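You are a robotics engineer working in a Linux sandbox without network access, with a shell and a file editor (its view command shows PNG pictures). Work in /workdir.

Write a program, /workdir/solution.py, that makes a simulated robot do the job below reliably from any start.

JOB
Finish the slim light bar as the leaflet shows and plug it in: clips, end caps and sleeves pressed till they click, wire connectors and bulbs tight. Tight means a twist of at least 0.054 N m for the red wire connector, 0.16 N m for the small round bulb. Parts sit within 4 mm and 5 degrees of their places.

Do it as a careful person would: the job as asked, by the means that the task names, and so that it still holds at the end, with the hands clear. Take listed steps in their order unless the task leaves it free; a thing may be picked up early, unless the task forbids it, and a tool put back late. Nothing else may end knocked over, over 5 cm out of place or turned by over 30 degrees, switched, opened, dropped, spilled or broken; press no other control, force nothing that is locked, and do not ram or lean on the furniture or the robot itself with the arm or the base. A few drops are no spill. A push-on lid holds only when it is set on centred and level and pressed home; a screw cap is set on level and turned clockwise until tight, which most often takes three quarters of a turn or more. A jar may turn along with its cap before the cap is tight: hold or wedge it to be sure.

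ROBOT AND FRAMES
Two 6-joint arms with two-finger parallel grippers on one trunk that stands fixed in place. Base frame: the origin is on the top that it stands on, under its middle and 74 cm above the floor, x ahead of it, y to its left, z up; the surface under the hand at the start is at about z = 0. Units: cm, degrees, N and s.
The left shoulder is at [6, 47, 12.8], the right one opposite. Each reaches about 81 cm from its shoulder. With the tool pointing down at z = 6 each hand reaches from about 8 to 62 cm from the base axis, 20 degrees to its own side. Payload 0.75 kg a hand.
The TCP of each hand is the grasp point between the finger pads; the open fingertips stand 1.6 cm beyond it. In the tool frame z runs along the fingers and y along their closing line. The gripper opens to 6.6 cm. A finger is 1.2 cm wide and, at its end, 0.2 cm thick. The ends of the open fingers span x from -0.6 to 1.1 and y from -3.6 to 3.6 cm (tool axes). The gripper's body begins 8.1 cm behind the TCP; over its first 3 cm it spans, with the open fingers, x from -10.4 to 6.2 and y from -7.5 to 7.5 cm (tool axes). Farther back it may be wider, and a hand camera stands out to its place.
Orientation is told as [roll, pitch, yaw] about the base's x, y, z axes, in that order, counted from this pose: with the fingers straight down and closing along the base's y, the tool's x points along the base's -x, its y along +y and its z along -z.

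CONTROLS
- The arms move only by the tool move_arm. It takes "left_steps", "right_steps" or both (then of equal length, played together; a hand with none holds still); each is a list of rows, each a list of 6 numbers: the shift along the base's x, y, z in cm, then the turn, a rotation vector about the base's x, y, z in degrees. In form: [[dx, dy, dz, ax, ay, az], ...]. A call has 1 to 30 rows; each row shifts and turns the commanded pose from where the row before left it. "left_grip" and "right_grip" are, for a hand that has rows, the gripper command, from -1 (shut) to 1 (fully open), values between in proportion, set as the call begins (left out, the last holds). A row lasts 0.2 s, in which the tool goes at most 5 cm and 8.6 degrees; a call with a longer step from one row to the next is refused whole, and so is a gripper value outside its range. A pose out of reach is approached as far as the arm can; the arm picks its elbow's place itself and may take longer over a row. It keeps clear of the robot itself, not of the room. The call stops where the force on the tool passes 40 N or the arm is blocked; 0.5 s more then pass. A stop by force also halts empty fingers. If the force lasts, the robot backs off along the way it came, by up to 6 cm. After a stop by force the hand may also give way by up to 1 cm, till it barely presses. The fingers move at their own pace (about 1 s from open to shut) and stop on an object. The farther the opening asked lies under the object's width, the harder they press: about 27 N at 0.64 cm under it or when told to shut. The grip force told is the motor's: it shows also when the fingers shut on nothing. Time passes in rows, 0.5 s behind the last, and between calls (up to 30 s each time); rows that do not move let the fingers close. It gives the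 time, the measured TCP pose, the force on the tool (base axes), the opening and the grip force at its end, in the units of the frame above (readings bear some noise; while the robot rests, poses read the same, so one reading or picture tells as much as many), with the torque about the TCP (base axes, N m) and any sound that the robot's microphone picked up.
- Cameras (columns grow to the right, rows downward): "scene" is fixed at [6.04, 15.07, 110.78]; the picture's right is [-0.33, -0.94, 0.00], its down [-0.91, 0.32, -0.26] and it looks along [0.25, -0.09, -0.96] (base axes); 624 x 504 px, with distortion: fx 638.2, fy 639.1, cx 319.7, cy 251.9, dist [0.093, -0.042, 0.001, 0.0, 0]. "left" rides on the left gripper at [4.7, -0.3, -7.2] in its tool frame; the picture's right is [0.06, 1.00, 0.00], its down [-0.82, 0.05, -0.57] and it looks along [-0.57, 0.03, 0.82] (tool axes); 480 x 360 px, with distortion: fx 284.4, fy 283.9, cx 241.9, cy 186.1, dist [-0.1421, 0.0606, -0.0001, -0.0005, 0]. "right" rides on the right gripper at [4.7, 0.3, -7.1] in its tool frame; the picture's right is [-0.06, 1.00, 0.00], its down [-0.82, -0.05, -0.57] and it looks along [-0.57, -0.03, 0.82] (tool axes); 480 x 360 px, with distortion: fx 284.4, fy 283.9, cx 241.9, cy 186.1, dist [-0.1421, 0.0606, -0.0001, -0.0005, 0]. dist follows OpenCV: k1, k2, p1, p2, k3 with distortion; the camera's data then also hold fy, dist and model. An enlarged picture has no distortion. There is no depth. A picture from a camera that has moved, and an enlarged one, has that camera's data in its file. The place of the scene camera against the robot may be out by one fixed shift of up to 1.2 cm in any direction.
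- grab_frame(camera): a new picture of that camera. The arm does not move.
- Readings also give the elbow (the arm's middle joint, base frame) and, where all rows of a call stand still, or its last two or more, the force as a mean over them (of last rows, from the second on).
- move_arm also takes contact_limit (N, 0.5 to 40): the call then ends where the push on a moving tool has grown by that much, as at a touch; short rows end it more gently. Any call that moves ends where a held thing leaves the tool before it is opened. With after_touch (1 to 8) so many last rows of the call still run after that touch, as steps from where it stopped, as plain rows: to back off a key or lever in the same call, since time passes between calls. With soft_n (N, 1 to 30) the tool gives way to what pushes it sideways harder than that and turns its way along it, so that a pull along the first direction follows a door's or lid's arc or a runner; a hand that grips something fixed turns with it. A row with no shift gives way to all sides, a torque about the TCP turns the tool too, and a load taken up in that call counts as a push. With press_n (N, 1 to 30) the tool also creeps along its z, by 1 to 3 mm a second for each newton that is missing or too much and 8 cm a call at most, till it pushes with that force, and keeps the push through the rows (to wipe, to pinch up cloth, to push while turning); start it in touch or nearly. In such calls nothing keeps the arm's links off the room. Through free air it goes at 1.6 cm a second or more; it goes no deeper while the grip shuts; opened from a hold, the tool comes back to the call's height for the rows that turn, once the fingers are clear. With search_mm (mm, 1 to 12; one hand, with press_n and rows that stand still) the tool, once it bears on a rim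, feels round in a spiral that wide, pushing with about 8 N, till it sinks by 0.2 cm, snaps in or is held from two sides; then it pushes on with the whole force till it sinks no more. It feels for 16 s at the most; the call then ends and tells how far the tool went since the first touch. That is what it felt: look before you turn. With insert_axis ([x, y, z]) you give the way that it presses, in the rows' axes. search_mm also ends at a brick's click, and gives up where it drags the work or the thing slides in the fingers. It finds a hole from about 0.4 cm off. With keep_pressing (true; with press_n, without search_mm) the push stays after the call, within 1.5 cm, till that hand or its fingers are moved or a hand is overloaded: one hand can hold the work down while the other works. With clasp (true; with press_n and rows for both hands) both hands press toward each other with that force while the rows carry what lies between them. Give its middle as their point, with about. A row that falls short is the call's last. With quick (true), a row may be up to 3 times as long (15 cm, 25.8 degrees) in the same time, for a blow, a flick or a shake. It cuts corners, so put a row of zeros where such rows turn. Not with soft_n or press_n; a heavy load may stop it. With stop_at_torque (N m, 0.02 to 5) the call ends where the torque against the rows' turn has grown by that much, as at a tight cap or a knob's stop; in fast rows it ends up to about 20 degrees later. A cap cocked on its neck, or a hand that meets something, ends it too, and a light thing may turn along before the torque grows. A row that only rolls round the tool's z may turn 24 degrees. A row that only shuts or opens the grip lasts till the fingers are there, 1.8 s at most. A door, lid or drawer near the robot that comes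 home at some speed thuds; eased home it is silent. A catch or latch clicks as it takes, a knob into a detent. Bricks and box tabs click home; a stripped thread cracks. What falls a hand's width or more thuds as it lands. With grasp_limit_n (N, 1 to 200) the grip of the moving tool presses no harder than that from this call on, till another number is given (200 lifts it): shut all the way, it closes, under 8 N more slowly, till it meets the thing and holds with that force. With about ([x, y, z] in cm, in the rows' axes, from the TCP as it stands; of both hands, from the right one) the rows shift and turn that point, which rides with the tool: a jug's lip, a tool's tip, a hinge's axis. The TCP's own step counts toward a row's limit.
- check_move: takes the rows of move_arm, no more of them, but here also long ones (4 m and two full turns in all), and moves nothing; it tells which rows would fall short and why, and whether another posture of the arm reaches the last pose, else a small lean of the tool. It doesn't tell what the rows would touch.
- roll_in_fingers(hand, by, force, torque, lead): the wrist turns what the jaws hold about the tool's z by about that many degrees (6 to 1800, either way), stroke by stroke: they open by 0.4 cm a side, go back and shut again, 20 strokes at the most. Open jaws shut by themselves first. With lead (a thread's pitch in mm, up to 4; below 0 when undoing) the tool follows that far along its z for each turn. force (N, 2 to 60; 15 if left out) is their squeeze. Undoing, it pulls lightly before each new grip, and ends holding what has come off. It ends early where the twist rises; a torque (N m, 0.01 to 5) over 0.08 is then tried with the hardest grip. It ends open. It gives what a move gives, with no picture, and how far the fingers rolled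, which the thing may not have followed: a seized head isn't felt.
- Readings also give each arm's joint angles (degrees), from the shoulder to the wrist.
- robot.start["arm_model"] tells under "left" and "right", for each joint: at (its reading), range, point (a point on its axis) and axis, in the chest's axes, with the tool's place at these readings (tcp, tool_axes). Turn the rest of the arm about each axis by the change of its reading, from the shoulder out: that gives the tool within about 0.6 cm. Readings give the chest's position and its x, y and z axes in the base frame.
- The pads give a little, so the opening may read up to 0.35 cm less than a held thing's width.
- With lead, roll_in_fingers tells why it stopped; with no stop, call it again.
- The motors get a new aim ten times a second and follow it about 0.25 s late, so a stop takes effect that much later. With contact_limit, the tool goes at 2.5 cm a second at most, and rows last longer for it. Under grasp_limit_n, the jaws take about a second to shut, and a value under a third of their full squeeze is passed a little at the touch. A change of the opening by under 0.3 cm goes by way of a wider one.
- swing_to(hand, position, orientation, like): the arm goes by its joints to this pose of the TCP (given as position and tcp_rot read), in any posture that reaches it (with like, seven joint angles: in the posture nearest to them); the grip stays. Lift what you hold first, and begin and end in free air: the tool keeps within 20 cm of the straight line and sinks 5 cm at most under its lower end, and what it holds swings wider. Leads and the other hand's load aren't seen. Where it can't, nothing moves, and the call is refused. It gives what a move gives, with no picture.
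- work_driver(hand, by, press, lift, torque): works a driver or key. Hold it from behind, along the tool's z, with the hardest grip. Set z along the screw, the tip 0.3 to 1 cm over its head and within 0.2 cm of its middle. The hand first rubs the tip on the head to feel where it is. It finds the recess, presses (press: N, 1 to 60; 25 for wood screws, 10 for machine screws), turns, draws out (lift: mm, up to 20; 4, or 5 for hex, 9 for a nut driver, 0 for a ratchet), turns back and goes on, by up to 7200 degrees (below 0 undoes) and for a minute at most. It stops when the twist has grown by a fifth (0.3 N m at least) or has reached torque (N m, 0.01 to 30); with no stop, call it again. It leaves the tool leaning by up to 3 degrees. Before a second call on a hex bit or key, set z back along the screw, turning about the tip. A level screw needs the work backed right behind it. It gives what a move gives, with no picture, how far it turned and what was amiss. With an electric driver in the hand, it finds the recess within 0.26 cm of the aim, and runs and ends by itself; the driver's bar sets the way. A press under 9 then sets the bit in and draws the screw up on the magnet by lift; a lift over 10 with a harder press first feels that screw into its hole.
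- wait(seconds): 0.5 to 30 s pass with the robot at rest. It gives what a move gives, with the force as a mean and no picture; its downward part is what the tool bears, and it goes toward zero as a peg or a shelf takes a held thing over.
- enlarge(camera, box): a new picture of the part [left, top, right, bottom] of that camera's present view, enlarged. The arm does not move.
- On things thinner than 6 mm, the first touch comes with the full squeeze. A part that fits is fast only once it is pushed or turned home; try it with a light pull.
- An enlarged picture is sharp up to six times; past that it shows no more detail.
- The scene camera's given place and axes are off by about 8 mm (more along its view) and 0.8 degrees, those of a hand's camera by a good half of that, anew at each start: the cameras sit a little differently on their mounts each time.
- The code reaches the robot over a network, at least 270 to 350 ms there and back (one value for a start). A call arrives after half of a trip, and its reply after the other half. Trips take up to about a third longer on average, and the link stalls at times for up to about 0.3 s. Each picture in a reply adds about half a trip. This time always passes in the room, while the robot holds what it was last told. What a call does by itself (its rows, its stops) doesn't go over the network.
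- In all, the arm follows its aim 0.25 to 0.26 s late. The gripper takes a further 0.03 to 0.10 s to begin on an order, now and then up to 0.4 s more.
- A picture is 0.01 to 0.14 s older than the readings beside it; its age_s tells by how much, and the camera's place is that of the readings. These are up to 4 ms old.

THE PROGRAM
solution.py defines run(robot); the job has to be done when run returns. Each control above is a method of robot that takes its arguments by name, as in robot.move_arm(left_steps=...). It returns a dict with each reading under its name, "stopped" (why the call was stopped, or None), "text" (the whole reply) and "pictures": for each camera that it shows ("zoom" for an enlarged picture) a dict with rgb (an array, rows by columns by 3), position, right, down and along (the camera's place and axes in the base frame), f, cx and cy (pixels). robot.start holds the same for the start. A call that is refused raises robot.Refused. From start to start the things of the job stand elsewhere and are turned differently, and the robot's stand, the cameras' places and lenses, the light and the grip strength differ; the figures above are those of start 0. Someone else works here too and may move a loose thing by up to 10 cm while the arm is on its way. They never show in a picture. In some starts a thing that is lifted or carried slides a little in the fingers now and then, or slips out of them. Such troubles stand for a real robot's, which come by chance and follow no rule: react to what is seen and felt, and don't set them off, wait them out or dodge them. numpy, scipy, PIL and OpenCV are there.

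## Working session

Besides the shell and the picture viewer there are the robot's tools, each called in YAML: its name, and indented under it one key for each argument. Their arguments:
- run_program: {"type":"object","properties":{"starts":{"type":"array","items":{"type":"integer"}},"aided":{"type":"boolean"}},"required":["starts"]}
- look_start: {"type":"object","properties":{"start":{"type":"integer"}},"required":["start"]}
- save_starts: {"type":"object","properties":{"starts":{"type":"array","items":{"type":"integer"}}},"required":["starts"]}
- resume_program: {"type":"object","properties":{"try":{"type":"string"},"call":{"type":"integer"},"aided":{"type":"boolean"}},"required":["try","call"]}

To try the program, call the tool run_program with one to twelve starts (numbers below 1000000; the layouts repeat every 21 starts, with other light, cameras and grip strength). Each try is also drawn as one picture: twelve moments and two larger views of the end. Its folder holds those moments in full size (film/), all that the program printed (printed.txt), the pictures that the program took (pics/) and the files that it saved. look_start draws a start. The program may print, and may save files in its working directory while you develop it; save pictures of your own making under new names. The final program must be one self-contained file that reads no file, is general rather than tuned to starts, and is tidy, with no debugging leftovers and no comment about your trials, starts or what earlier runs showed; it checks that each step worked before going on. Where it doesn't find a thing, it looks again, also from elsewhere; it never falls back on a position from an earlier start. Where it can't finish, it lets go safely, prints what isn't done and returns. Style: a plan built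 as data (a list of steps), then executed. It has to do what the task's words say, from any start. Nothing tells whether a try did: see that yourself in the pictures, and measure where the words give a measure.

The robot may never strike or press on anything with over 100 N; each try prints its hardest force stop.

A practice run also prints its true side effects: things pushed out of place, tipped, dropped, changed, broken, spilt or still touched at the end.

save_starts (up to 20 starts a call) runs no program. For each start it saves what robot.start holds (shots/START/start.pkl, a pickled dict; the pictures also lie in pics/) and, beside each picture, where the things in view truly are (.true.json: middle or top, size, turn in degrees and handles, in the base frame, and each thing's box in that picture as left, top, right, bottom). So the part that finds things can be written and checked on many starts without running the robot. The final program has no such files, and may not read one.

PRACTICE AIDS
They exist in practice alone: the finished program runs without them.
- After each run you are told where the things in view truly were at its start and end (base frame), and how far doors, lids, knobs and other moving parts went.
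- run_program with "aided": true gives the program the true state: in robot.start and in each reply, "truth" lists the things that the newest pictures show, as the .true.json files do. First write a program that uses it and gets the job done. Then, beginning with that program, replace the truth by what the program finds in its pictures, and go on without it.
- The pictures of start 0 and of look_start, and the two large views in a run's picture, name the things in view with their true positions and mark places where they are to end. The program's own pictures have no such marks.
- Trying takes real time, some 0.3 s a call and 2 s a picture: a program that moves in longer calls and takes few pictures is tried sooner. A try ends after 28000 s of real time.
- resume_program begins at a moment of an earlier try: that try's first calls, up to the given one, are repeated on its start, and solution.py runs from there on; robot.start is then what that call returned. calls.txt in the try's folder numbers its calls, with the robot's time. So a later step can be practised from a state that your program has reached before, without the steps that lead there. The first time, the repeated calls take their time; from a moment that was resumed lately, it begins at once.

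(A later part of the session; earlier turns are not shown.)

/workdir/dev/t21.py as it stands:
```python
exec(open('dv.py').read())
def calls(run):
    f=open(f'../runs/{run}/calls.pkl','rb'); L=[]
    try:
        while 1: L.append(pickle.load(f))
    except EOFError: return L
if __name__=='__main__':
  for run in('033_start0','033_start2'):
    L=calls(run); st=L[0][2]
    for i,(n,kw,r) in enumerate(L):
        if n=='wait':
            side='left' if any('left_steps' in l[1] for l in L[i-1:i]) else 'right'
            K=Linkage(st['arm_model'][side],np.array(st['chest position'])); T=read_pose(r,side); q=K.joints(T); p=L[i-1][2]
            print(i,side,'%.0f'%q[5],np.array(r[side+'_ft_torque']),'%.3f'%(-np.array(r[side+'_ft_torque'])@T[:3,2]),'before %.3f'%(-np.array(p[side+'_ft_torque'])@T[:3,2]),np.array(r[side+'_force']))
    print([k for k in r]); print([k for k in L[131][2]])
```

```bash
cd /workdir/dev; cat e12.py; for r in 023 024 025 027; do echo == $r; grep -v -E "follow|bar 0|feel|sight" ../runs/${r}_start0/log.txt | cut -c1-230 | tail -32; done
```

```text
def strokes(w,arm,kind,y,top,squeeze,stop,tight,pitch,travel):
    _,height,width,depth=kind.grips[0]; robot=arm.robot
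    for stroke in range(9):
        tool=pose((0,y,top-min(stroke*pitch*0.65,travel)+height+depth),DOWN)
        arm.grip(min(width+0.9,6.6)); arm.roll(tool,-118)
        q=arm.joints(tool); q[5]=-118; arm.follow([q]); arm.grip(0,grasp_limit_n=squeeze); LOG('grip',arm.gap,arm.reply[arm.side+'_grasp_force'],step_to(arm.tool,tool)[:3])
        stopped=False
        try: arm.roll(tool,118,7,stop_at_torque=stop)
        except Trouble: stopped=True
        t=arm.twist(); arm.look(); tr=near(kind.name,y); LOG('stroke',arm.q[5].round(),round(t,3),arm.gap,step_to(arm.tool,tool)[:3],tr['centre'],tr['yaw'])
        if stopped:
            for k in range(2):
                arm.roll(tool,arm.q[5]+6,5); t=arm.twist(); arm.look(); tr=near(kind.name,y); LOG('test',arm.q[5].round(),round(t,3),arm.gap,step_to(arm.tool,tool)[:3],tr['centre'],tr['yaw'])
            if t>tight: break
    LOG(tr); arm.grip(min(width+0.9,6.6)); arm.follow(arm.line(shifted(arm.tool,5*Z))); arm.part.state='fitted'; arm.part.frame=pose((0,y,top-travel)); arm.part=None
def run(robot):
    robot=Logged(robot); w=restore('/workdir/runs/021_start0/cp_conn.pkl'); arm=w.arms[0]
    goal=pose((0,WIRES[0],3.4),turn_z(heading(arm.held[:,0])))
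    arm.push(goal@inverse(arm.hold),2); LOG('push',step_to(arm.held,goal),arm.q,TRUTH(w,arm.part,arm.held))
    strokes(w,arm,CONNECTOR,WIRES[0],3.4,15,0.06,0.075,0.2,0.35)
    checkpoint(w,'c1')
    goal=pose((0,SOCKETS[0],6.3)); plan=w.fetch(BULB,goal,3); arm=plan.arm; w.poise(arm,plan.end,2.0)
    for f in (1,4):
        arm.push(plan.end@inverse(arm.hold),f); LOG('push',f,step_to(arm.held,plan.end),arm.force,TRUTH(w,arm.part,arm.held))
    checkpoint(w,'b1')
    strokes(w,arm,BULB,SOCKETS[0],arm.held[2,3],12,0.18,0.2,0.3,0.8)
== 023
129 295s push 2 [ 0.03 -0.03  0.01 -0.06 -0.12 -0.02] [ 0.8 -0.7  1. ] true-est [-0.02  0.03 -0.01] yaw 51.0/-60.0 tilt 1.0/0.1
130 308s       >> roll_in_fingers {'stopped': 'the twist at the wrist rose to the torque asked for', 'fingers rolled': 45.0, 'strokes': 2}
130 308s roll [ -0.04  -0.     0.04   0.63   0.65 -69.82] [-2.01  1.89 -0.08] [0.09, -0.02, -0.07] 2.13 fingers rolled: 45.0 | strokes: 2 | stopped: the twist at the wrist rose to the torque asked for
131 308s true-est [ 0.04  0.02 -0.03] yaw 6.0/-129.8 tilt 0.0/0.8
132 327s       >> roll_in_fingers {'stopped': 'the twist at the wrist rose to the torque asked for', 'fingers rolled': 21.0, 'strokes': 2}
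132 327s roll [  -0.     -0.01    0.02    1.47    1.68 -140.21] [ 3.27 -4.67  1.68] [0.13, 0.03, 0.02] 2.25 fingers rolled: 21.0 | strokes: 2 | stopped: the twist at the wrist rose to the torque asked for
133 327s true-est [ 0.02  0.04 -0.03] yaw -17.0/159.8 tilt 0.0/1.7
134 356s       >> roll_in_fingers {'stopped': 'the arm has no room for the strokes', 'fingers rolled': 3.0, 'strokes': 3}
134 356s roll [  -0.02    0.1    -0.02    2.45    3.11 -168.09] [ 5.4 -0.1  2. ] [0.16, 0.27, 0.05] 1.25 fingers rolled: 3.0 | strokes: 3 | stopped: the arm has no room for the strokes
135 356s true-est [ 0.05 -0.05  0.01] yaw -27.0/131.9 tilt 1.0/2.7
136 381s       >> roll_in_fingers {'stopped': 'the arm has no room for the strokes', 'fingers rolled': 3.0, 'strokes': 3}
136 381s roll [   0.03    0.06    0.01    3.77    3.87 -168.76] [0.3 4.1 0.8] [-0.15, -0.03, 0.03] 1.25 fingers rolled: 3.0 | strokes: 3 | stopped: the arm has no room for the strokes
137 381s true-est [ 0.02 -0.   -0.01] yaw -26.0/131.2 tilt 0.0/3.7
138 411s       >> roll_in_fingers {'stopped': 'the arm has no room for the strokes', 'fingers rolled': 3.0, 'strokes': 3}
138 411s roll [   0.02    0.05    0.12    3.65    3.79 -168.66] [-2.6  5.4  0. ] [-0.31, -0.12, 0.04] 1.25 fingers rolled: 3.0 | strokes: 3 | stopped: the arm has no room for the strokes
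139 411s true-est [ 0.02  0.01 -0.12] yaw -26.0/131.3 tilt 0.0/3.6
== 024
129 295s push [ 0.04 -0.05  0.01 -0.06 -0.12 -0.02] [-51.19  28.51  82.84  -0.17  68.27   8.38] true-est [-0.03  0.05 -0.01] yaw 51.0/-60.0 tilt 1.0/0.1
133 301s    [-0.01  0.04 -0.  ] 82.0 1.23 [-0.05 -0.03  0.01] true-est [ 0.02  0.03 -0.01] yaw -18.0/-131.9 tilt 0.0/1.5
137 308s    [-0.01 -0.02 -0.07] 155.0 1.23 [-0.01  0.03  0.02] true-est [-0.05 -0.05 -0.12] yaw -90.0/156.0 tilt 1.0/2.9
137 308s [-0.01  0.04 -0.   -0.01 -0.02 -0.07] 
138 308s true-est [-0.05 -0.05 -0.12] yaw -90.0/156.0 tilt 1.0/2.9
143 325s free 0.024042215591700455 -0.036160950709842724 0.009595126507201644
144 325s true-est [-0.03  0.31 -0.74] yaw -89.0/56.1 tilt 0.0/4.1
149 334s    [-0.02 -0.03 -0.04] -33.0 1.09 [-0.24  0.06  0.67] true-est [ 0.12 -0.02 -0.76] yaw -167.0/-15.9 tilt 0.0/6.1
153 341s    [-0.01 -0.05 -0.06] 39.0 1.07 [-0.04  0.19  0.61] true-est [-0.01 -0.14 -0.7 ] yaw 119.0/-87.9 tilt 1.0/7.4
157 348s    [-0.02 -0.02 -0.  ] 112.0 1.06 [0.16 0.09 0.62] true-est [-0.33 -0.05 -0.81] yaw 46.0/-159.6 tilt 0.0/8.3
158 350s [-0.02 -0.03 -0.04 -0.01 -0.05 -0.06 -0.02 -0.02 -0.   -0.06] 
159 350s true-est [-0.35  0.04 -0.81] yaw 23.0/176.5 tilt 0.0/8.5
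164 367s free 0.028990374378399894 -0.019715669837411857 -0.031281459797815096
165 367s true-est [-0.07  0.32 -0.88] yaw 23.0/75.8 tilt 0.0/9.7
170 376s    [-0.06 -0.03 -0.01] -52.0 1.09 [-0.3  -0.03  0.69] true-est [ 0.09  0.11 -0.87] yaw -47.0/4.6 tilt 0.0/11.1
174 383s    [-0.05 -0.06 -0.03] 20.0 1.09 [-0.19  0.2   0.67] true-est [-0.05 -0.21 -0.94] yaw -119.0/-68.7 tilt 0.0/12.7
178 390s    [-0.02 -0.01 -0.05] 93.0 1.1 [0.03 0.15 0.58] true-est [-0.31 -0.16 -0.84] yaw 174.0/-138.9 tilt 0.0/14.0
180 394s [-0.06 -0.03 -0.01 -0.05 -0.06 -0.03 -0.02 -0.01 -0.05 -0.04 -0.07] 
181 394s true-est [-0.33  0.06 -0.82] yaw 130.0/172.6 tilt 0.0/13.9
186 411s free -0.007494103031980316 -0.05914194721892943 -0.04866073328062321
187 411s true-est [-0.01  0.22 -0.91] yaw 130.0/71.7 tilt 0.0/15.5
192 420s    [-0.06 -0.02 -0.09] -48.0 1.08 [-0.45 -0.02  0.7 ] true-est [ 0.13  0.05 -1.05] yaw 67.0/1.1 tilt 0.0/16.6
196 427s    [-0.07 -0.13 -0.19] 24.0 0.88 [-0.41  0.69  0.86] true-est [ 0.15 -0.65 -1.19] yaw 51.0/-72.6 tilt 1.0/19.1
198 432s       >> move_arm {'stopped': 'stopped in row 6 (left hand): the held thing left the tool; the commanded pose is now the measured one'}
== 025
129 295s push [ 0.03 -0.03  0.01 -0.06 -0.12 -0.02] [-51.18  28.47  82.91  -0.17  68.24   8.38] true-est [-0.02  0.03 -0.01] yaw 51.0/-60.0 tilt 1.0/0.1
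133 305s grip 1.34 7.7 [ 0.04 -0.03  0.06]
136 310s    -90 [-0.    0.02] 1.34 [ 0.01 -0.01 -0.07] [35.8, 10.0, 4.6] -6.0 None
139 315s    -30 [0.01 0.1 ] 1.34 [ 0.03  0.01 -0.15] [35.8, 10.0, 4.6] -64.0 None
142 320s    30 [0.02 0.06] 1.3 [-0.    0.09 -0.29] [35.8, 10.0, 4.5] -109.0 None
145 325s    90 [0. 0.] 1.29 [ 0.09  0.06 -0.34] [35.8, 10.0, 4.5] -163.0 None
148 330s    150 [0.07 0.06] 1.29 [ 0.06 -0.01 -0.36] [35.8, 10.0, 4.5] 136.0 None
153 346s grip 1.32 7.3 [ 0.03 -0.   -0.1 ]
156 350s    -90 [0.08 0.08] 1.32 [-0.01  0.01 -0.19] [35.8, 10.0, 4.4] 77.0 None
159 356s    -30 [0.03 0.1 ] 1.31 [-0.01  0.04 -0.23] [35.8, 10.0, 4.4] 14.0 None
162 361s    30 [ 0.01 -0.01] 1.31 [ 0.01  0.05 -0.28] [35.8, 10.0, 4.4] -46.0 None
165 366s    90 [-0.03  0.08] 1.31 [ 0.02  0.04 -0.33] [35.8, 10.0, 4.3] -106.0 None
168 371s    150 [ 0.01 -0.03] 1.35 [ 0.01  0.03 -0.36] [35.8, 10.0, 4.3] -168.0 None
173 387s grip 1.36 7.2 [ 0.01 -0.02 -0.09]
176 391s    -90 [0.06 0.04] 1.35 [-0.03  0.02 -0.13] [35.8, 10.0, 4.3] 137.0 None
179 396s    -30 [0.11 0.  ] 1.33 [-0.03  0.06 -0.17] [35.8, 10.0, 4.2] 79.0 None
182 402s    30 [0.06 0.02] 1.34 [-0.    0.11 -0.23] [35.8, 10.0, 4.2] 57.0 None
185 407s    90 [ 0.07 -0.  ] 1.23 [ 0.36  0.32 -0.26] [35.8, 10.0, 4.2] 57.0 None
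188 413s    150 [0.13 0.11] 0.65 [ 0.81 -0.22 -0.19] [35.7, 10.1, 4.2] 57.0 None
193 429s grip 1.35 6.7 [-0.04 -0.08 -0.08]
196 433s    -90 [0.11 0.03] 1.26 [-0.23 -0.08 -0.17] [35.7, 10.1, 4.2] 57.0 None
199 440s    -30 [0.09 0.12] 1.02 [-0.62  0.28 -0.26] [35.8, 10.0, 4.2] 57.0 None
202 445s    30 [0.12 0.03] 0.61 [-0.12  0.96 -0.33] [35.8, 10.0, 4.2] 51.0 None
204 451s       >> move_arm {'stopped': 'stopped in row 7 (left hand): the held thing left the tool; the commanded pose is now the measured one'}
== 027
167 413s grip 1.31 15.8 [ 0.02  0.06 -0.52]
168 425s       >> move_arm {'stopped': 'stopped in row 30 (left hand): the held thing left the tool; the commanded pose is now the measured one'}
170 428s stroke 116.0 0.024 0.0 [ 1.36  0.43 -0.26] [35.7, 10.0, 4.2] 52.0
173 432s test 122.0 0.079 0.0 [ 1.26  0.4  -0.31] [35.6, 10.0, 4.2] 52.0
176 437s test 127.0 0.152 0.0 [ 1.25  0.4  -0.32] [35.6, 10.0, 4.2] 52.0
176 437s {'name': 'red wire connector', 'centre': [35.6, 10.0, 4.2], 'size': [1.4, 1.4, 2.4], 'yaw': 52.0, 'tilt': 3, 'foot_top_z': [3.0, 5.5]}
178 443s route bulb [ 7.58 42.04  4.55] [(np.float64(0.027958514928875633), ('left', array([  0.  ,   0.  ,   5.61,   0.  , 180.  ,   0.  ])))]
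186 464s    gripped 4.95 26.7 [-0.02  0.12 -0.19  0.19  0.31  0.83]
194 480s push 1 [-0.17  0.   -0.08  0.21  0.26  0.14] [-1.2 -0.3 -1.2] true-est [-0.05  0.06 -0.06] yaw -138.0/-44.9 tilt 0.0/0.3
195 482s push 4 [-0.12  0.   -0.08  0.21  0.26  0.04] [-4.2  4.6 -5.1] true-est [0.   0.06 0.04] yaw -138.0/-45.0 tilt 0.0/0.3
199 492s grip 4.96 9.7 [ 0.07 -0.02 -0.23]
200 500s       >> move_arm {'stopped': 'stopped in row 21 (left hand): the torque grew by the amount asked; the commanded pose is now the measured one'}
202 502s stroke 39.0 -0.068 4.9 [-0.14  0.02 -0.58] [35.6, 15.8, 10.0] 66.0
205 507s test 44.0 0.034 4.9 [-0.14  0.03 -0.59] [35.6, 15.8, 10.0] 60.0
208 512s test 49.0 0.054 4.9 [-0.14  0.03 -0.6 ] [35.6, 15.8, 10.0] 55.0
212 524s grip 5.03 10.0 [-0.11  0.   -0.02]
215 533s stroke 118.0 0.053 5.03 [-0.14  0.02 -0.26] [35.6, 15.8, 9.8] -180.0
219 547s grip 5.05 10.6 [-0.15 -0.02 -0.02]
222 559s stroke 117.0 0.088 5.03 [-0.08  0.03 -0.29] [35.6, 15.8, 9.5] -53.0
226 572s grip 5.02 10.9 [-0.11  0.01 -0.07]
229 584s stroke 116.0 0.5 4.39 [ 1.13  0.6  -0.61] [35.3, 15.8, 9.5] -152.0
233 596s grip 5.05 10.0 [-0.23  0.05 -0.07]
236 608s stroke 116.0 0.385 4.74 [ 0.3   0.26 -0.77] [35.5, 15.8, 9.4] -152.0
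240 621s grip 5.02 10.2 [-0.21  0.09 -0.09]
243 633s stroke 117.0 0.524 4.77 [ 0.22  0.26 -0.75] [35.5, 15.8, 9.4] -152.0
247 646s grip 5.03 10.7 [-0.25  0.06 -0.01]
250 658s stroke 116.0 0.374 4.8 [ 0.19  0.21 -0.7 ] [35.5, 15.8, 9.4] -152.0
254 670s grip 4.99 10.2 [-0.22  0.16 -0.11]
257 682s stroke 117.0 0.363 4.78 [ 0.1   0.23 -0.68] [35.5, 15.9, 9.4] -152.0
261 695s grip 5.05 10.3 [-0.26  0.06 -0.1 ]
264 708s stroke 116.0 0.468 4.78 [ 0.5   0.36 -0.62] [35.5, 15.9, 9.4] -152.0
264 708s {'name': 'small round bulb', 'centre': [35.5, 15.9, 9.4], 'size': [5.2, 5.2, 7.9], 'yaw': -152.0, 'tilt': 0, 'foot_top_z': [5.5, 13.4]}
```

```bash
cd /workdir/dev; grep -E "grip |twist|push|felt|poised" ../runs/033_start2/log.txt | sed -n 8,95p | cut -c1-200; cat > t24.py <<'E'
exec(open('t21.py').read().split("if __name__")[0])
for run in('033_start0','033_start2'):
    L=calls(run); last=None
    for i,(n,kw,r) in enumerate(L[:300]):
        s=[(t['centre'][1],t['centre'][2],t['yaw']) for t in r.get('truth',[]) if 'connector' in t['name'] and abs(t['centre'][0]-35.8)<.4]
        if s and s!=last: print(run,i,s); last=s
E
python3 t24.py
```

```text
85 230s push 0 [-0.03 -0.08 -0.03 -0.1   0.21 -0.1 ] [0.9 2.5 0.6] False
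86 230s felt [-0.04 -0.05 -0.02 -0.04  0.17 -0.12]
87 233s push 4 [-0.01 -0.01 -0.11 -0.18 -0.22 -0.14] [-2.7 -2.1 -0.3] True
105 273s poised [-0.07 -0.01  1.13 -0.09  0.03 -0.24] [-56.14  38.91  63.01   4.08  80.35  19.59]
106 277s push 0 [-0.07  0.06  0.65 -0.05 -0.06  0.01] [-8.8 11.9 -3.8] False
107 277s felt [-0.05  0.06  0.64 -0.14  0.    0.05]
108 280s push 0 [ 0.02  0.04  0.07 -0.05  0.   -0.21] [-6.5 10.8 -9.5] False
109 280s felt [ 0.    0.04  0.03 -0.58 -0.15 -0.37]
110 283s push 3 [-0.01  0.06  0.04  0.18  0.19 -0.05] [-9.3 13.4 -5.2] False
111 283s felt [ 0.    0.01  0.03 -0.69  0.    0.16]
122 310s grip 1.26 19.3 0.01 [0.02 0.03 0.04] true-est [0. 0. 0.] yaw 172.0/-75.0 tilt 0.0/0.0
124 315s    twist 32 0.03 1.25 [0.04 0.01 0.01]
126 319s    twist 65 0.013 1.25 [ 0.04 -0.   -0.01]
128 324s    twist 98 0.017 1.25 [ 0.03 -0.   -0.06]
130 329s    twist 131 0.043 1.25 [ 0.02 -0.   -0.07]
132 334s    twist 163 0.106 1.25 [ 0.   -0.   -0.09]
168 418s poised [ 0.04  0.02  1.14  0.06  0.17 -0.05] [ 46.9   18.62  96.7   -5.15  64.8  -12.24]
169 422s push 0 [ 0.04  0.05  0.52 -0.15 -0.09 -0.22] [ 1.3  1.5 -2.1] False
170 422s felt [ 0.03  0.06  0.55  0.18  0.04 -0.16]
171 425s push 0 [ 0.01  0.05  0.02 -0.16 -0.14  0.2 ] [ 3.9  2.8 -0.7] False
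172 425s felt [ 0.01  0.03 -0.01 -0.04 -0.11  0.18]
173 428s push 3 [ 0.05 -0.   -0.2   0.06  0.05  0.06] [-3.2 -3.3 -4.5] False
174 428s felt [ 0.05  0.06 -0.17  0.16 -0.28  0.02]
184 452s grip 1.21 17.2 0.043 [ 0.04 -0.02  0.04] true-est [0. 0. 0.] yaw -180.0/60.0 tilt 0.0/0.0
186 457s    twist 33 -0.011 1.21 [ 0.02 -0.03  0.02]
188 462s    twist 65 -0.059 1.21 [ 0.02 -0.03 -0.04]
190 466s    twist 98 0.028 1.21 [-0.   -0.03 -0.08]
192 471s    twist 131 -0.041 1.21 [-0.01 -0.02 -0.1 ]
194 476s    twist 164 -0.013 1.21 [-0.02 -0.01 -0.11]
196 481s    twist 197 -0.061 1.21 [-0.02  0.01 -0.14]
198 486s    twist 229 0.011 1.21 [-0.02  0.01 -0.14]
204 502s grip 1.23 18.8 0.08 [-0.04 -0.01  0.01] true-est [ 0.   0.  -0.1] yaw -50.0/60.0 tilt 0.0/0.0
206 507s    twist 262 -0.007 1.22 [-0.03 -0.01 -0.02]
208 512s    twist 294 -0.133 1.25 [-0.02 -0.03 -0.04]
210 517s    twist 327 -0.017 1.25 [-0.03 -0.03 -0.05]
212 522s    twist 360 -0.136 1.25 [-0.05 -0.02 -0.06]
214 526s    twist 393 -0.028 1.25 [-0.06 -0.   -0.06]
216 531s    twist 426 -0.028 1.25 [-0.06  0.01 -0.1 ]
218 536s    twist 459 -0.063 1.25 [-0.06  0.01 -0.12]
224 552s grip 1.26 19.6 0.01 [-0.01 -0.03  0.02] true-est [ 0.   0.  -0.2] yaw 84.0/60.0 tilt 0.0/0.0
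226 557s    twist 492 -0.019 1.21 [-0.01 -0.04 -0.03]
228 561s    twist 524 -0.06 1.21 [-0.02 -0.04 -0.06]
230 566s    twist 557 -0.085 1.21 [-0.04 -0.06 -0.1 ]
232 571s    twist 590 -0.039 1.21 [-0.07 -0.06 -0.12]
234 576s    twist 623 -0.014 1.21 [-0.07 -0.05 -0.16]
236 581s    twist 656 -0.033 1.21 [-0.06 -0.02 -0.18]
238 586s    twist 689 0.048 1.21 [-0.04 -0.02 -0.19]
244 602s grip 1.28 19.1 0.012 [-0.02 -0.03 -0.04] true-est [-0.1  0.  -0.4] yaw -142.0/60.0 tilt 0.0/0.0
246 607s    twist 721 0.027 1.26 [-0.03  0.01 -0.07]
248 612s    twist 754 0.068 1.29 [-0.03 -0.06 -0.12]
250 616s    twist 786 0.112 1.26 [-0.11 -0.14 -0.16]
270 664s poised [-0.08  0.05  1.24 -0.13  0.21  0.13] [-42.01  24.39  89.08  -3.87  76.47 -38.77]
271 668s push 0 [ 0.01  0.01  0.88  0.08 -0.3  -0.15] [-4.3  4.7 -1. ] False
272 668s felt [-0.   -0.01  0.87 -0.02 -0.28 -0.17]
273 671s push 0 [ 0.01 -0.05  0.33 -0.2  -0.3  -0.18] [-4.8  5.8 -3.6] False
274 671s felt [ 0.02 -0.04  0.37 -0.18 -0.22 -0.14]
275 674s push 0 [ 0.03  0.02 -0.02  0.03 -0.02  0.14] [-2.8  4.5 -3.5] False
276 674s felt [-0.05  0.04  0.    0.23  1.66  0.28]
277 677s push 4 [ 0.02  0.01 -0.17  0.08 -0.33  0.05] [-4.9  5.7 -6.9] True
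295 716s poised [ 0.06 -0.05  1.3  -0.49 -0.02  0.09] [ 32.35   5.54 116.03  -5.86  58.33 -56.87]
296 720s push 0 [ 0.01  0.02  0.72 -0.    0.23  0.09] [5.1 4.  1. ] False
297 720s felt [ 0.01 -0.02  0.7  -0.26  0.36  0.06]
298 723s push 0 [ 0.04  0.03  0.12 -0.1   0.33 -0.02] [6.  4.1 0.9] False
299 723s felt [ 0.06  0.09  0.1  -0.13  0.4   0.01]
300 726s push 4 [-0.03 -0.01 -0.04 -0.05  0.09 -0.02] [-2.  -1.7 -3.3] False
301 726s felt [-0.03 -0.01 -0.01 -0.14  0.2   0.14]
302 730s push 9 [ 0.03  0.06 -0.14  0.16  0.18  0.02] [-3.5 -0.8  1.4] True
319 762s poised [ 0.07  0.05  6.31  0.04 -0.02 -0.14] [ 55.82  32.67  64.12  -3.94  82.74 -33.76]
320 766s push 0 [-0.05  0.1   5.34  0.16  0.25  0.12] [ 0.4  1.7 -3.1] False
321 766s felt [-0.05  0.08  5.32  0.11  0.33  0.13]
322 769s push 0 [ 0.04  0.02  4.32 -0.01  0.11  0.1 ] [ 1.2  0.6 -3.4] False
323 769s felt [0.03 0.04 4.32 0.02 0.19 0.16]
324 773s push 0 [ 0.02 -0.06  3.35 -0.12 -0.02 -0.07] [ 0.  -0.5 -4.5] False
325 773s felt [ 0.02 -0.03  3.34 -0.07  0.1  -0.07]
326 777s push 0 [ 0.02 -0.03  2.33  0.1  -0.03 -0.22] [ 5.2  4.9 -1.4] False
327 777s felt [-0.01 -0.03  2.34 -0.    0.88 -0.3 ]
328 780s push 0 [-0.    0.08  1.69  0.14 -0.04 -0.13] [ 8.8 13.  -0.6] False
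329 780s felt [ 0.02  0.08  1.62  0.   -0.49 -0.13]
330 784s push 0 [ 0.02  0.01  1.01  0.04  0.09 -0.09] [ 3.8  5.2 -2.5] False
331 784s felt [ 0.05  0.02  0.98  0.08 -0.3  -0.11]
332 787s push 0 [-0.07 -0.05  0.22 -0.    0.17  0.01] [-4.7 -6.  -6.5] False
333 787s felt [-0.09 -0.1   0.23  0.05  0.81  0.08]
334 790s push 0 [-0.01 -0.04  0.09  0.    0.22 -0.05] [ 3.1  3.6 -0.2] False
335 790s felt [-0.03 -0.06  0.1   0.21  0.41 -0.11]
336 793s push 3 [ 0.04 -0.03  0.1   0.09  0.01 -0.1 ] [ 0.6 -0.1 -2. ] False
337 793s felt [ 0.05 -0.03  0.11  0.15  0.07 -0.08]
354 832s poised [-0.13  0.04  2.41  0.08 -0.14  0.27] [65.38 44.03 51.48 -6.63 53.66  6.33]
355 836s push 0 [ 0.01 -0.01  1.74 -0.08  0.03 -0.13] [ 2.1  4.6 -1.6] False
033_start0 108 [(10.0, 7.9, 37.0)]
033_start0 110 [(10.1, 6.6, 37.0)]
033_start0 112 [(10.0, 5.8, 37.0)]
033_start0 114 [(10.1, 5.2, 37.0)]
033_start0 116 [(10.0, 4.6, 37.0)]
033_start0 131 [(10.0, 4.6, 5.0)]
033_start0 132 [(10.0, 4.6, 4.0)]
033_start0 133 [(10.0, 4.6, -29.0)]
033_start0 134 [(10.0, 4.6, -30.0)]
033_start0 135 [(10.0, 4.6, -62.0)]
033_start0 137 [(10.0, 4.6, -95.0)]
033_start0 139 [(10.0, 4.5, -128.0)]
033_start0 141 [(10.0, 4.5, -161.0)]
033_start0 143 [(10.0, 4.5, 167.0)]
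033_start0 144 [(10.0, 4.5, 166.0)]
033_start0 145 [(10.0, 4.5, 167.0)]
033_start0 150 [(10.0, 4.5, 171.0)]
033_start0 151 [(10.0, 4.5, 138.0)]
033_start0 153 [(10.0, 4.5, 106.0)]
033_start0 154 [(10.0, 4.5, 105.0)]
033_start0 155 [(10.0, 4.4, 73.0)]
033_start0 157 [(10.0, 4.4, 40.0)]
033_start0 159 [(10.0, 4.4, 7.0)]
033_start0 161 [(10.0, 4.4, -26.0)]
033_start0 163 [(10.0, 4.4, -59.0)]
033_start0 171 [(10.0, 4.4, -89.0)]
033_start0 172 [(10.0, 4.4, -86.0)]
033_start0 173 [(10.0, 4.3, -119.0)]
033_start0 174 [(10.0, 4.3, -120.0)]
033_start0 175 [(10.0, 4.3, -152.0)]
033_start0 177 [(10.0, 4.3, 175.0)]
033_start0 179 [(10.0, 4.3, 142.0)]
033_start0 181 [(10.0, 4.3, 109.0)]
033_start0 183 [(10.0, 4.2, 76.0)]
033_start0 190 [(10.0, 4.3, 81.0)]
033_start0 191 [(10.0, 4.2, 49.0)]
033_start0 192 [(10.0, 4.2, 48.0)]
033_start0 193 [(10.0, 4.2, 22.0)]
033_start0 195 [(10.0, 4.2, 23.0)]
033_start0 208 [(-13.0, 7.7, -114.0), (10.0, 4.2, 23.0)]
033_start0 209 [(-13.0, 7.6, -114.0), (10.0, 4.2, 23.0)]
033_start0 211 [(-12.9, 6.4, -114.0), (10.0, 4.2, 23.0)]
033_start0 213 [(-12.8, 5.6, -114.0), (10.0, 4.2, 23.0)]
033_start0 215 [(-13.0, 5.1, -114.0), (10.0, 4.2, 23.0)]
033_start0 217 [(-13.0, 4.6, -114.0), (10.0, 4.2, 23.0)]
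033_start0 221 [(-13.0, 4.6, -111.0), (10.0, 4.2, 23.0)]
033_start0 224 [(-13.0, 4.6, -112.0), (10.0, 4.2, 23.0)]
033_start0 225 [(-12.8, 6.7, -112.0), (10.0, 4.2, 23.0)]
033_start0 227 [(-12.8, 7.4, -127.0), (10.0, 4.2, 23.0)]
033_start0 228 [(-12.8, 7.5, -127.0), (10.0, 4.2, 23.0)]
033_start0 229 [(-12.8, 6.4, -127.0), (10.0, 4.2, 23.0)]
033_start0 231 [(-12.9, 5.4, -127.0), (10.0, 4.2, 23.0)]
033_start0 233 [(-12.8, 4.9, -127.0), (10.0, 4.2, 23.0)]
033_start0 235 [(-12.9, 4.6, -127.0), (10.0, 4.2, 23.0)]
033_start0 237 [(-13.0, 4.6, -127.0), (10.0, 4.2, 23.0)]
033_start0 239 [(-12.9, 4.6, -129.0), (10.1, 4.2, 23.0)]
033_start0 243 [(-12.8, 6.7, -128.0), (10.1, 4.2, 23.0)]
033_start0 245 [(-12.9, 7.5, -129.0), (10.1, 4.2, 23.0)]
033_start0 247 [(-12.7, 6.6, -128.0), (10.1, 4.2, 23.0)]
033_start0 249 [(-12.9, 5.6, -128.0), (10.1, 4.2, 23.0)]
033_start0 251 [(-12.8, 5.0, -129.0), (10.1, 4.2, 23.0)]
033_start0 253 [(-12.9, 4.6, -129.0), (10.1, 4.2, 23.0)]
033_start0 255 [(-12.9, 4.6, -128.0), (10.1, 4.2, 23.0)]
033_start0 257 [(-12.9, 4.6, -127.0), (10.1, 4.2, 23.0)]
033_start0 266 [(-13.0, 4.7, -127.0), (10.1, 4.2, 23.0)]
033_start0 267 [(-12.9, 4.6, -161.0), (10.1, 4.2, 23.0)]
033_start0 269 [(-12.9, 4.6, 164.0), (10.1, 4.2, 23.0)]
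033_start0 270 [(-12.9, 4.6, 163.0), (10.1, 4.2, 23.0)]
033_start0 271 [(-12.9, 4.6, 131.0), (10.1, 4.2, 23.0)]
033_start0 272 [(-12.9, 4.6, 130.0), (10.1, 4.2, 23.0)]
033_start0 273 [(-12.9, 4.6, 131.0), (10.1, 4.2, 23.0)]
033_start2 100 [(5.1, 7.9, 178.0)]
033_start2 102 [(5.0, 6.6, 178.0)]
033_start2 104 [(5.0, 5.7, 178.0)]
033_start2 106 [(5.0, 5.2, 178.0)]
033_start2 108 [(5.0, 4.6, 175.0)]
033_start2 109 [(5.0, 4.6, 174.0)]
033_start2 110 [(5.0, 4.6, 173.0)]
033_start2 122 [(5.0, 4.6, 172.0)]
033_start2 123 [(5.0, 4.6, 139.0)]
033_start2 124 [(5.0, 4.6, 135.0)]
033_start2 125 [(5.0, 4.6, 102.0)]
033_start2 127 [(5.0, 4.6, 69.0)]
033_start2 128 [(5.0, 4.6, 68.0)]
033_start2 129 [(5.0, 4.5, 36.0)]
033_start2 130 [(5.0, 4.5, 35.0)]
033_start2 131 [(5.0, 4.5, 3.0)]
033_start2 163 [(-17.9, 8.0, -173.0)]
033_start2 165 [(-18.0, 6.7, -173.0)]
033_start2 167 [(-18.0, 5.9, -173.0)]
033_start2 169 [(-17.9, 5.3, -173.0)]
033_start2 171 [(-18.0, 4.8, -173.0)]
033_start2 173 [(-18.0, 4.6, -176.0)]
033_start2 174 [(-18.0, 4.6, -177.0)]
033_start2 175 [(-18.0, 4.6, -180.0)]
033_start2 185 [(-18.0, 4.6, 148.0)]
033_start2 186 [(-18.0, 4.6, 147.0)]
033_start2 187 [(-18.0, 4.6, 114.0)]
033_start2 189 [(-18.0, 4.6, 81.0)]
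033_start2 191 [(-18.0, 4.5, 48.0)]
033_start2 193 [(-18.0, 4.5, 15.0)]
033_start2 195 [(-18.0, 4.5, -19.0)]
033_start2 197 [(-18.0, 4.5, -51.0)]
033_start2 204 [(-18.0, 4.5, -50.0)]
033_start2 205 [(-18.0, 4.5, -79.0)]
033_start2 207 [(-18.0, 4.5, -112.0)]
033_start2 208 [(-18.0, 4.5, -111.0)]
033_start2 209 [(-18.0, 4.4, -144.0)]
033_start2 211 [(-18.0, 4.4, -177.0)]
033_start2 213 [(-18.0, 4.4, 150.0)]
033_start2 214 [(-18.0, 4.4, 149.0)]
033_start2 215 [(-18.0, 4.4, 117.0)]
033_start2 216 [(-18.0, 4.4, 116.0)]
033_start2 217 [(-18.0, 4.4, 83.0)]
033_start2 224 [(-18.0, 4.4, 84.0)]
033_start2 225 [(-18.0, 4.3, 55.0)]
033_start2 227 [(-18.0, 4.3, 23.0)]
033_start2 228 [(-18.0, 4.3, 22.0)]
033_start2 229 [(-18.0, 4.3, -10.0)]
033_start2 230 [(-18.0, 4.3, -11.0)]
033_start2 231 [(-18.0, 4.3, -44.0)]
033_start2 233 [(-18.0, 4.3, -77.0)]
033_start2 235 [(-18.0, 4.3, -110.0)]
033_start2 237 [(-18.0, 4.2, -143.0)]
033_start2 244 [(-18.0, 4.2, -142.0)]
033_start2 245 [(-18.0, 4.2, -168.0)]
033_start2 247 [(-18.0, 4.2, -174.0)]
033_start2 249 [(-18.0, 4.2, -175.0)]
033_start2 251 [(-18.0, 4.2, -174.0)]
033_start2 256 [(-18.0, 4.2, -174.0), (5.0, 4.5, 3.0)]
033_start2 258 [(-18.0, 4.2, -174.0)]
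```

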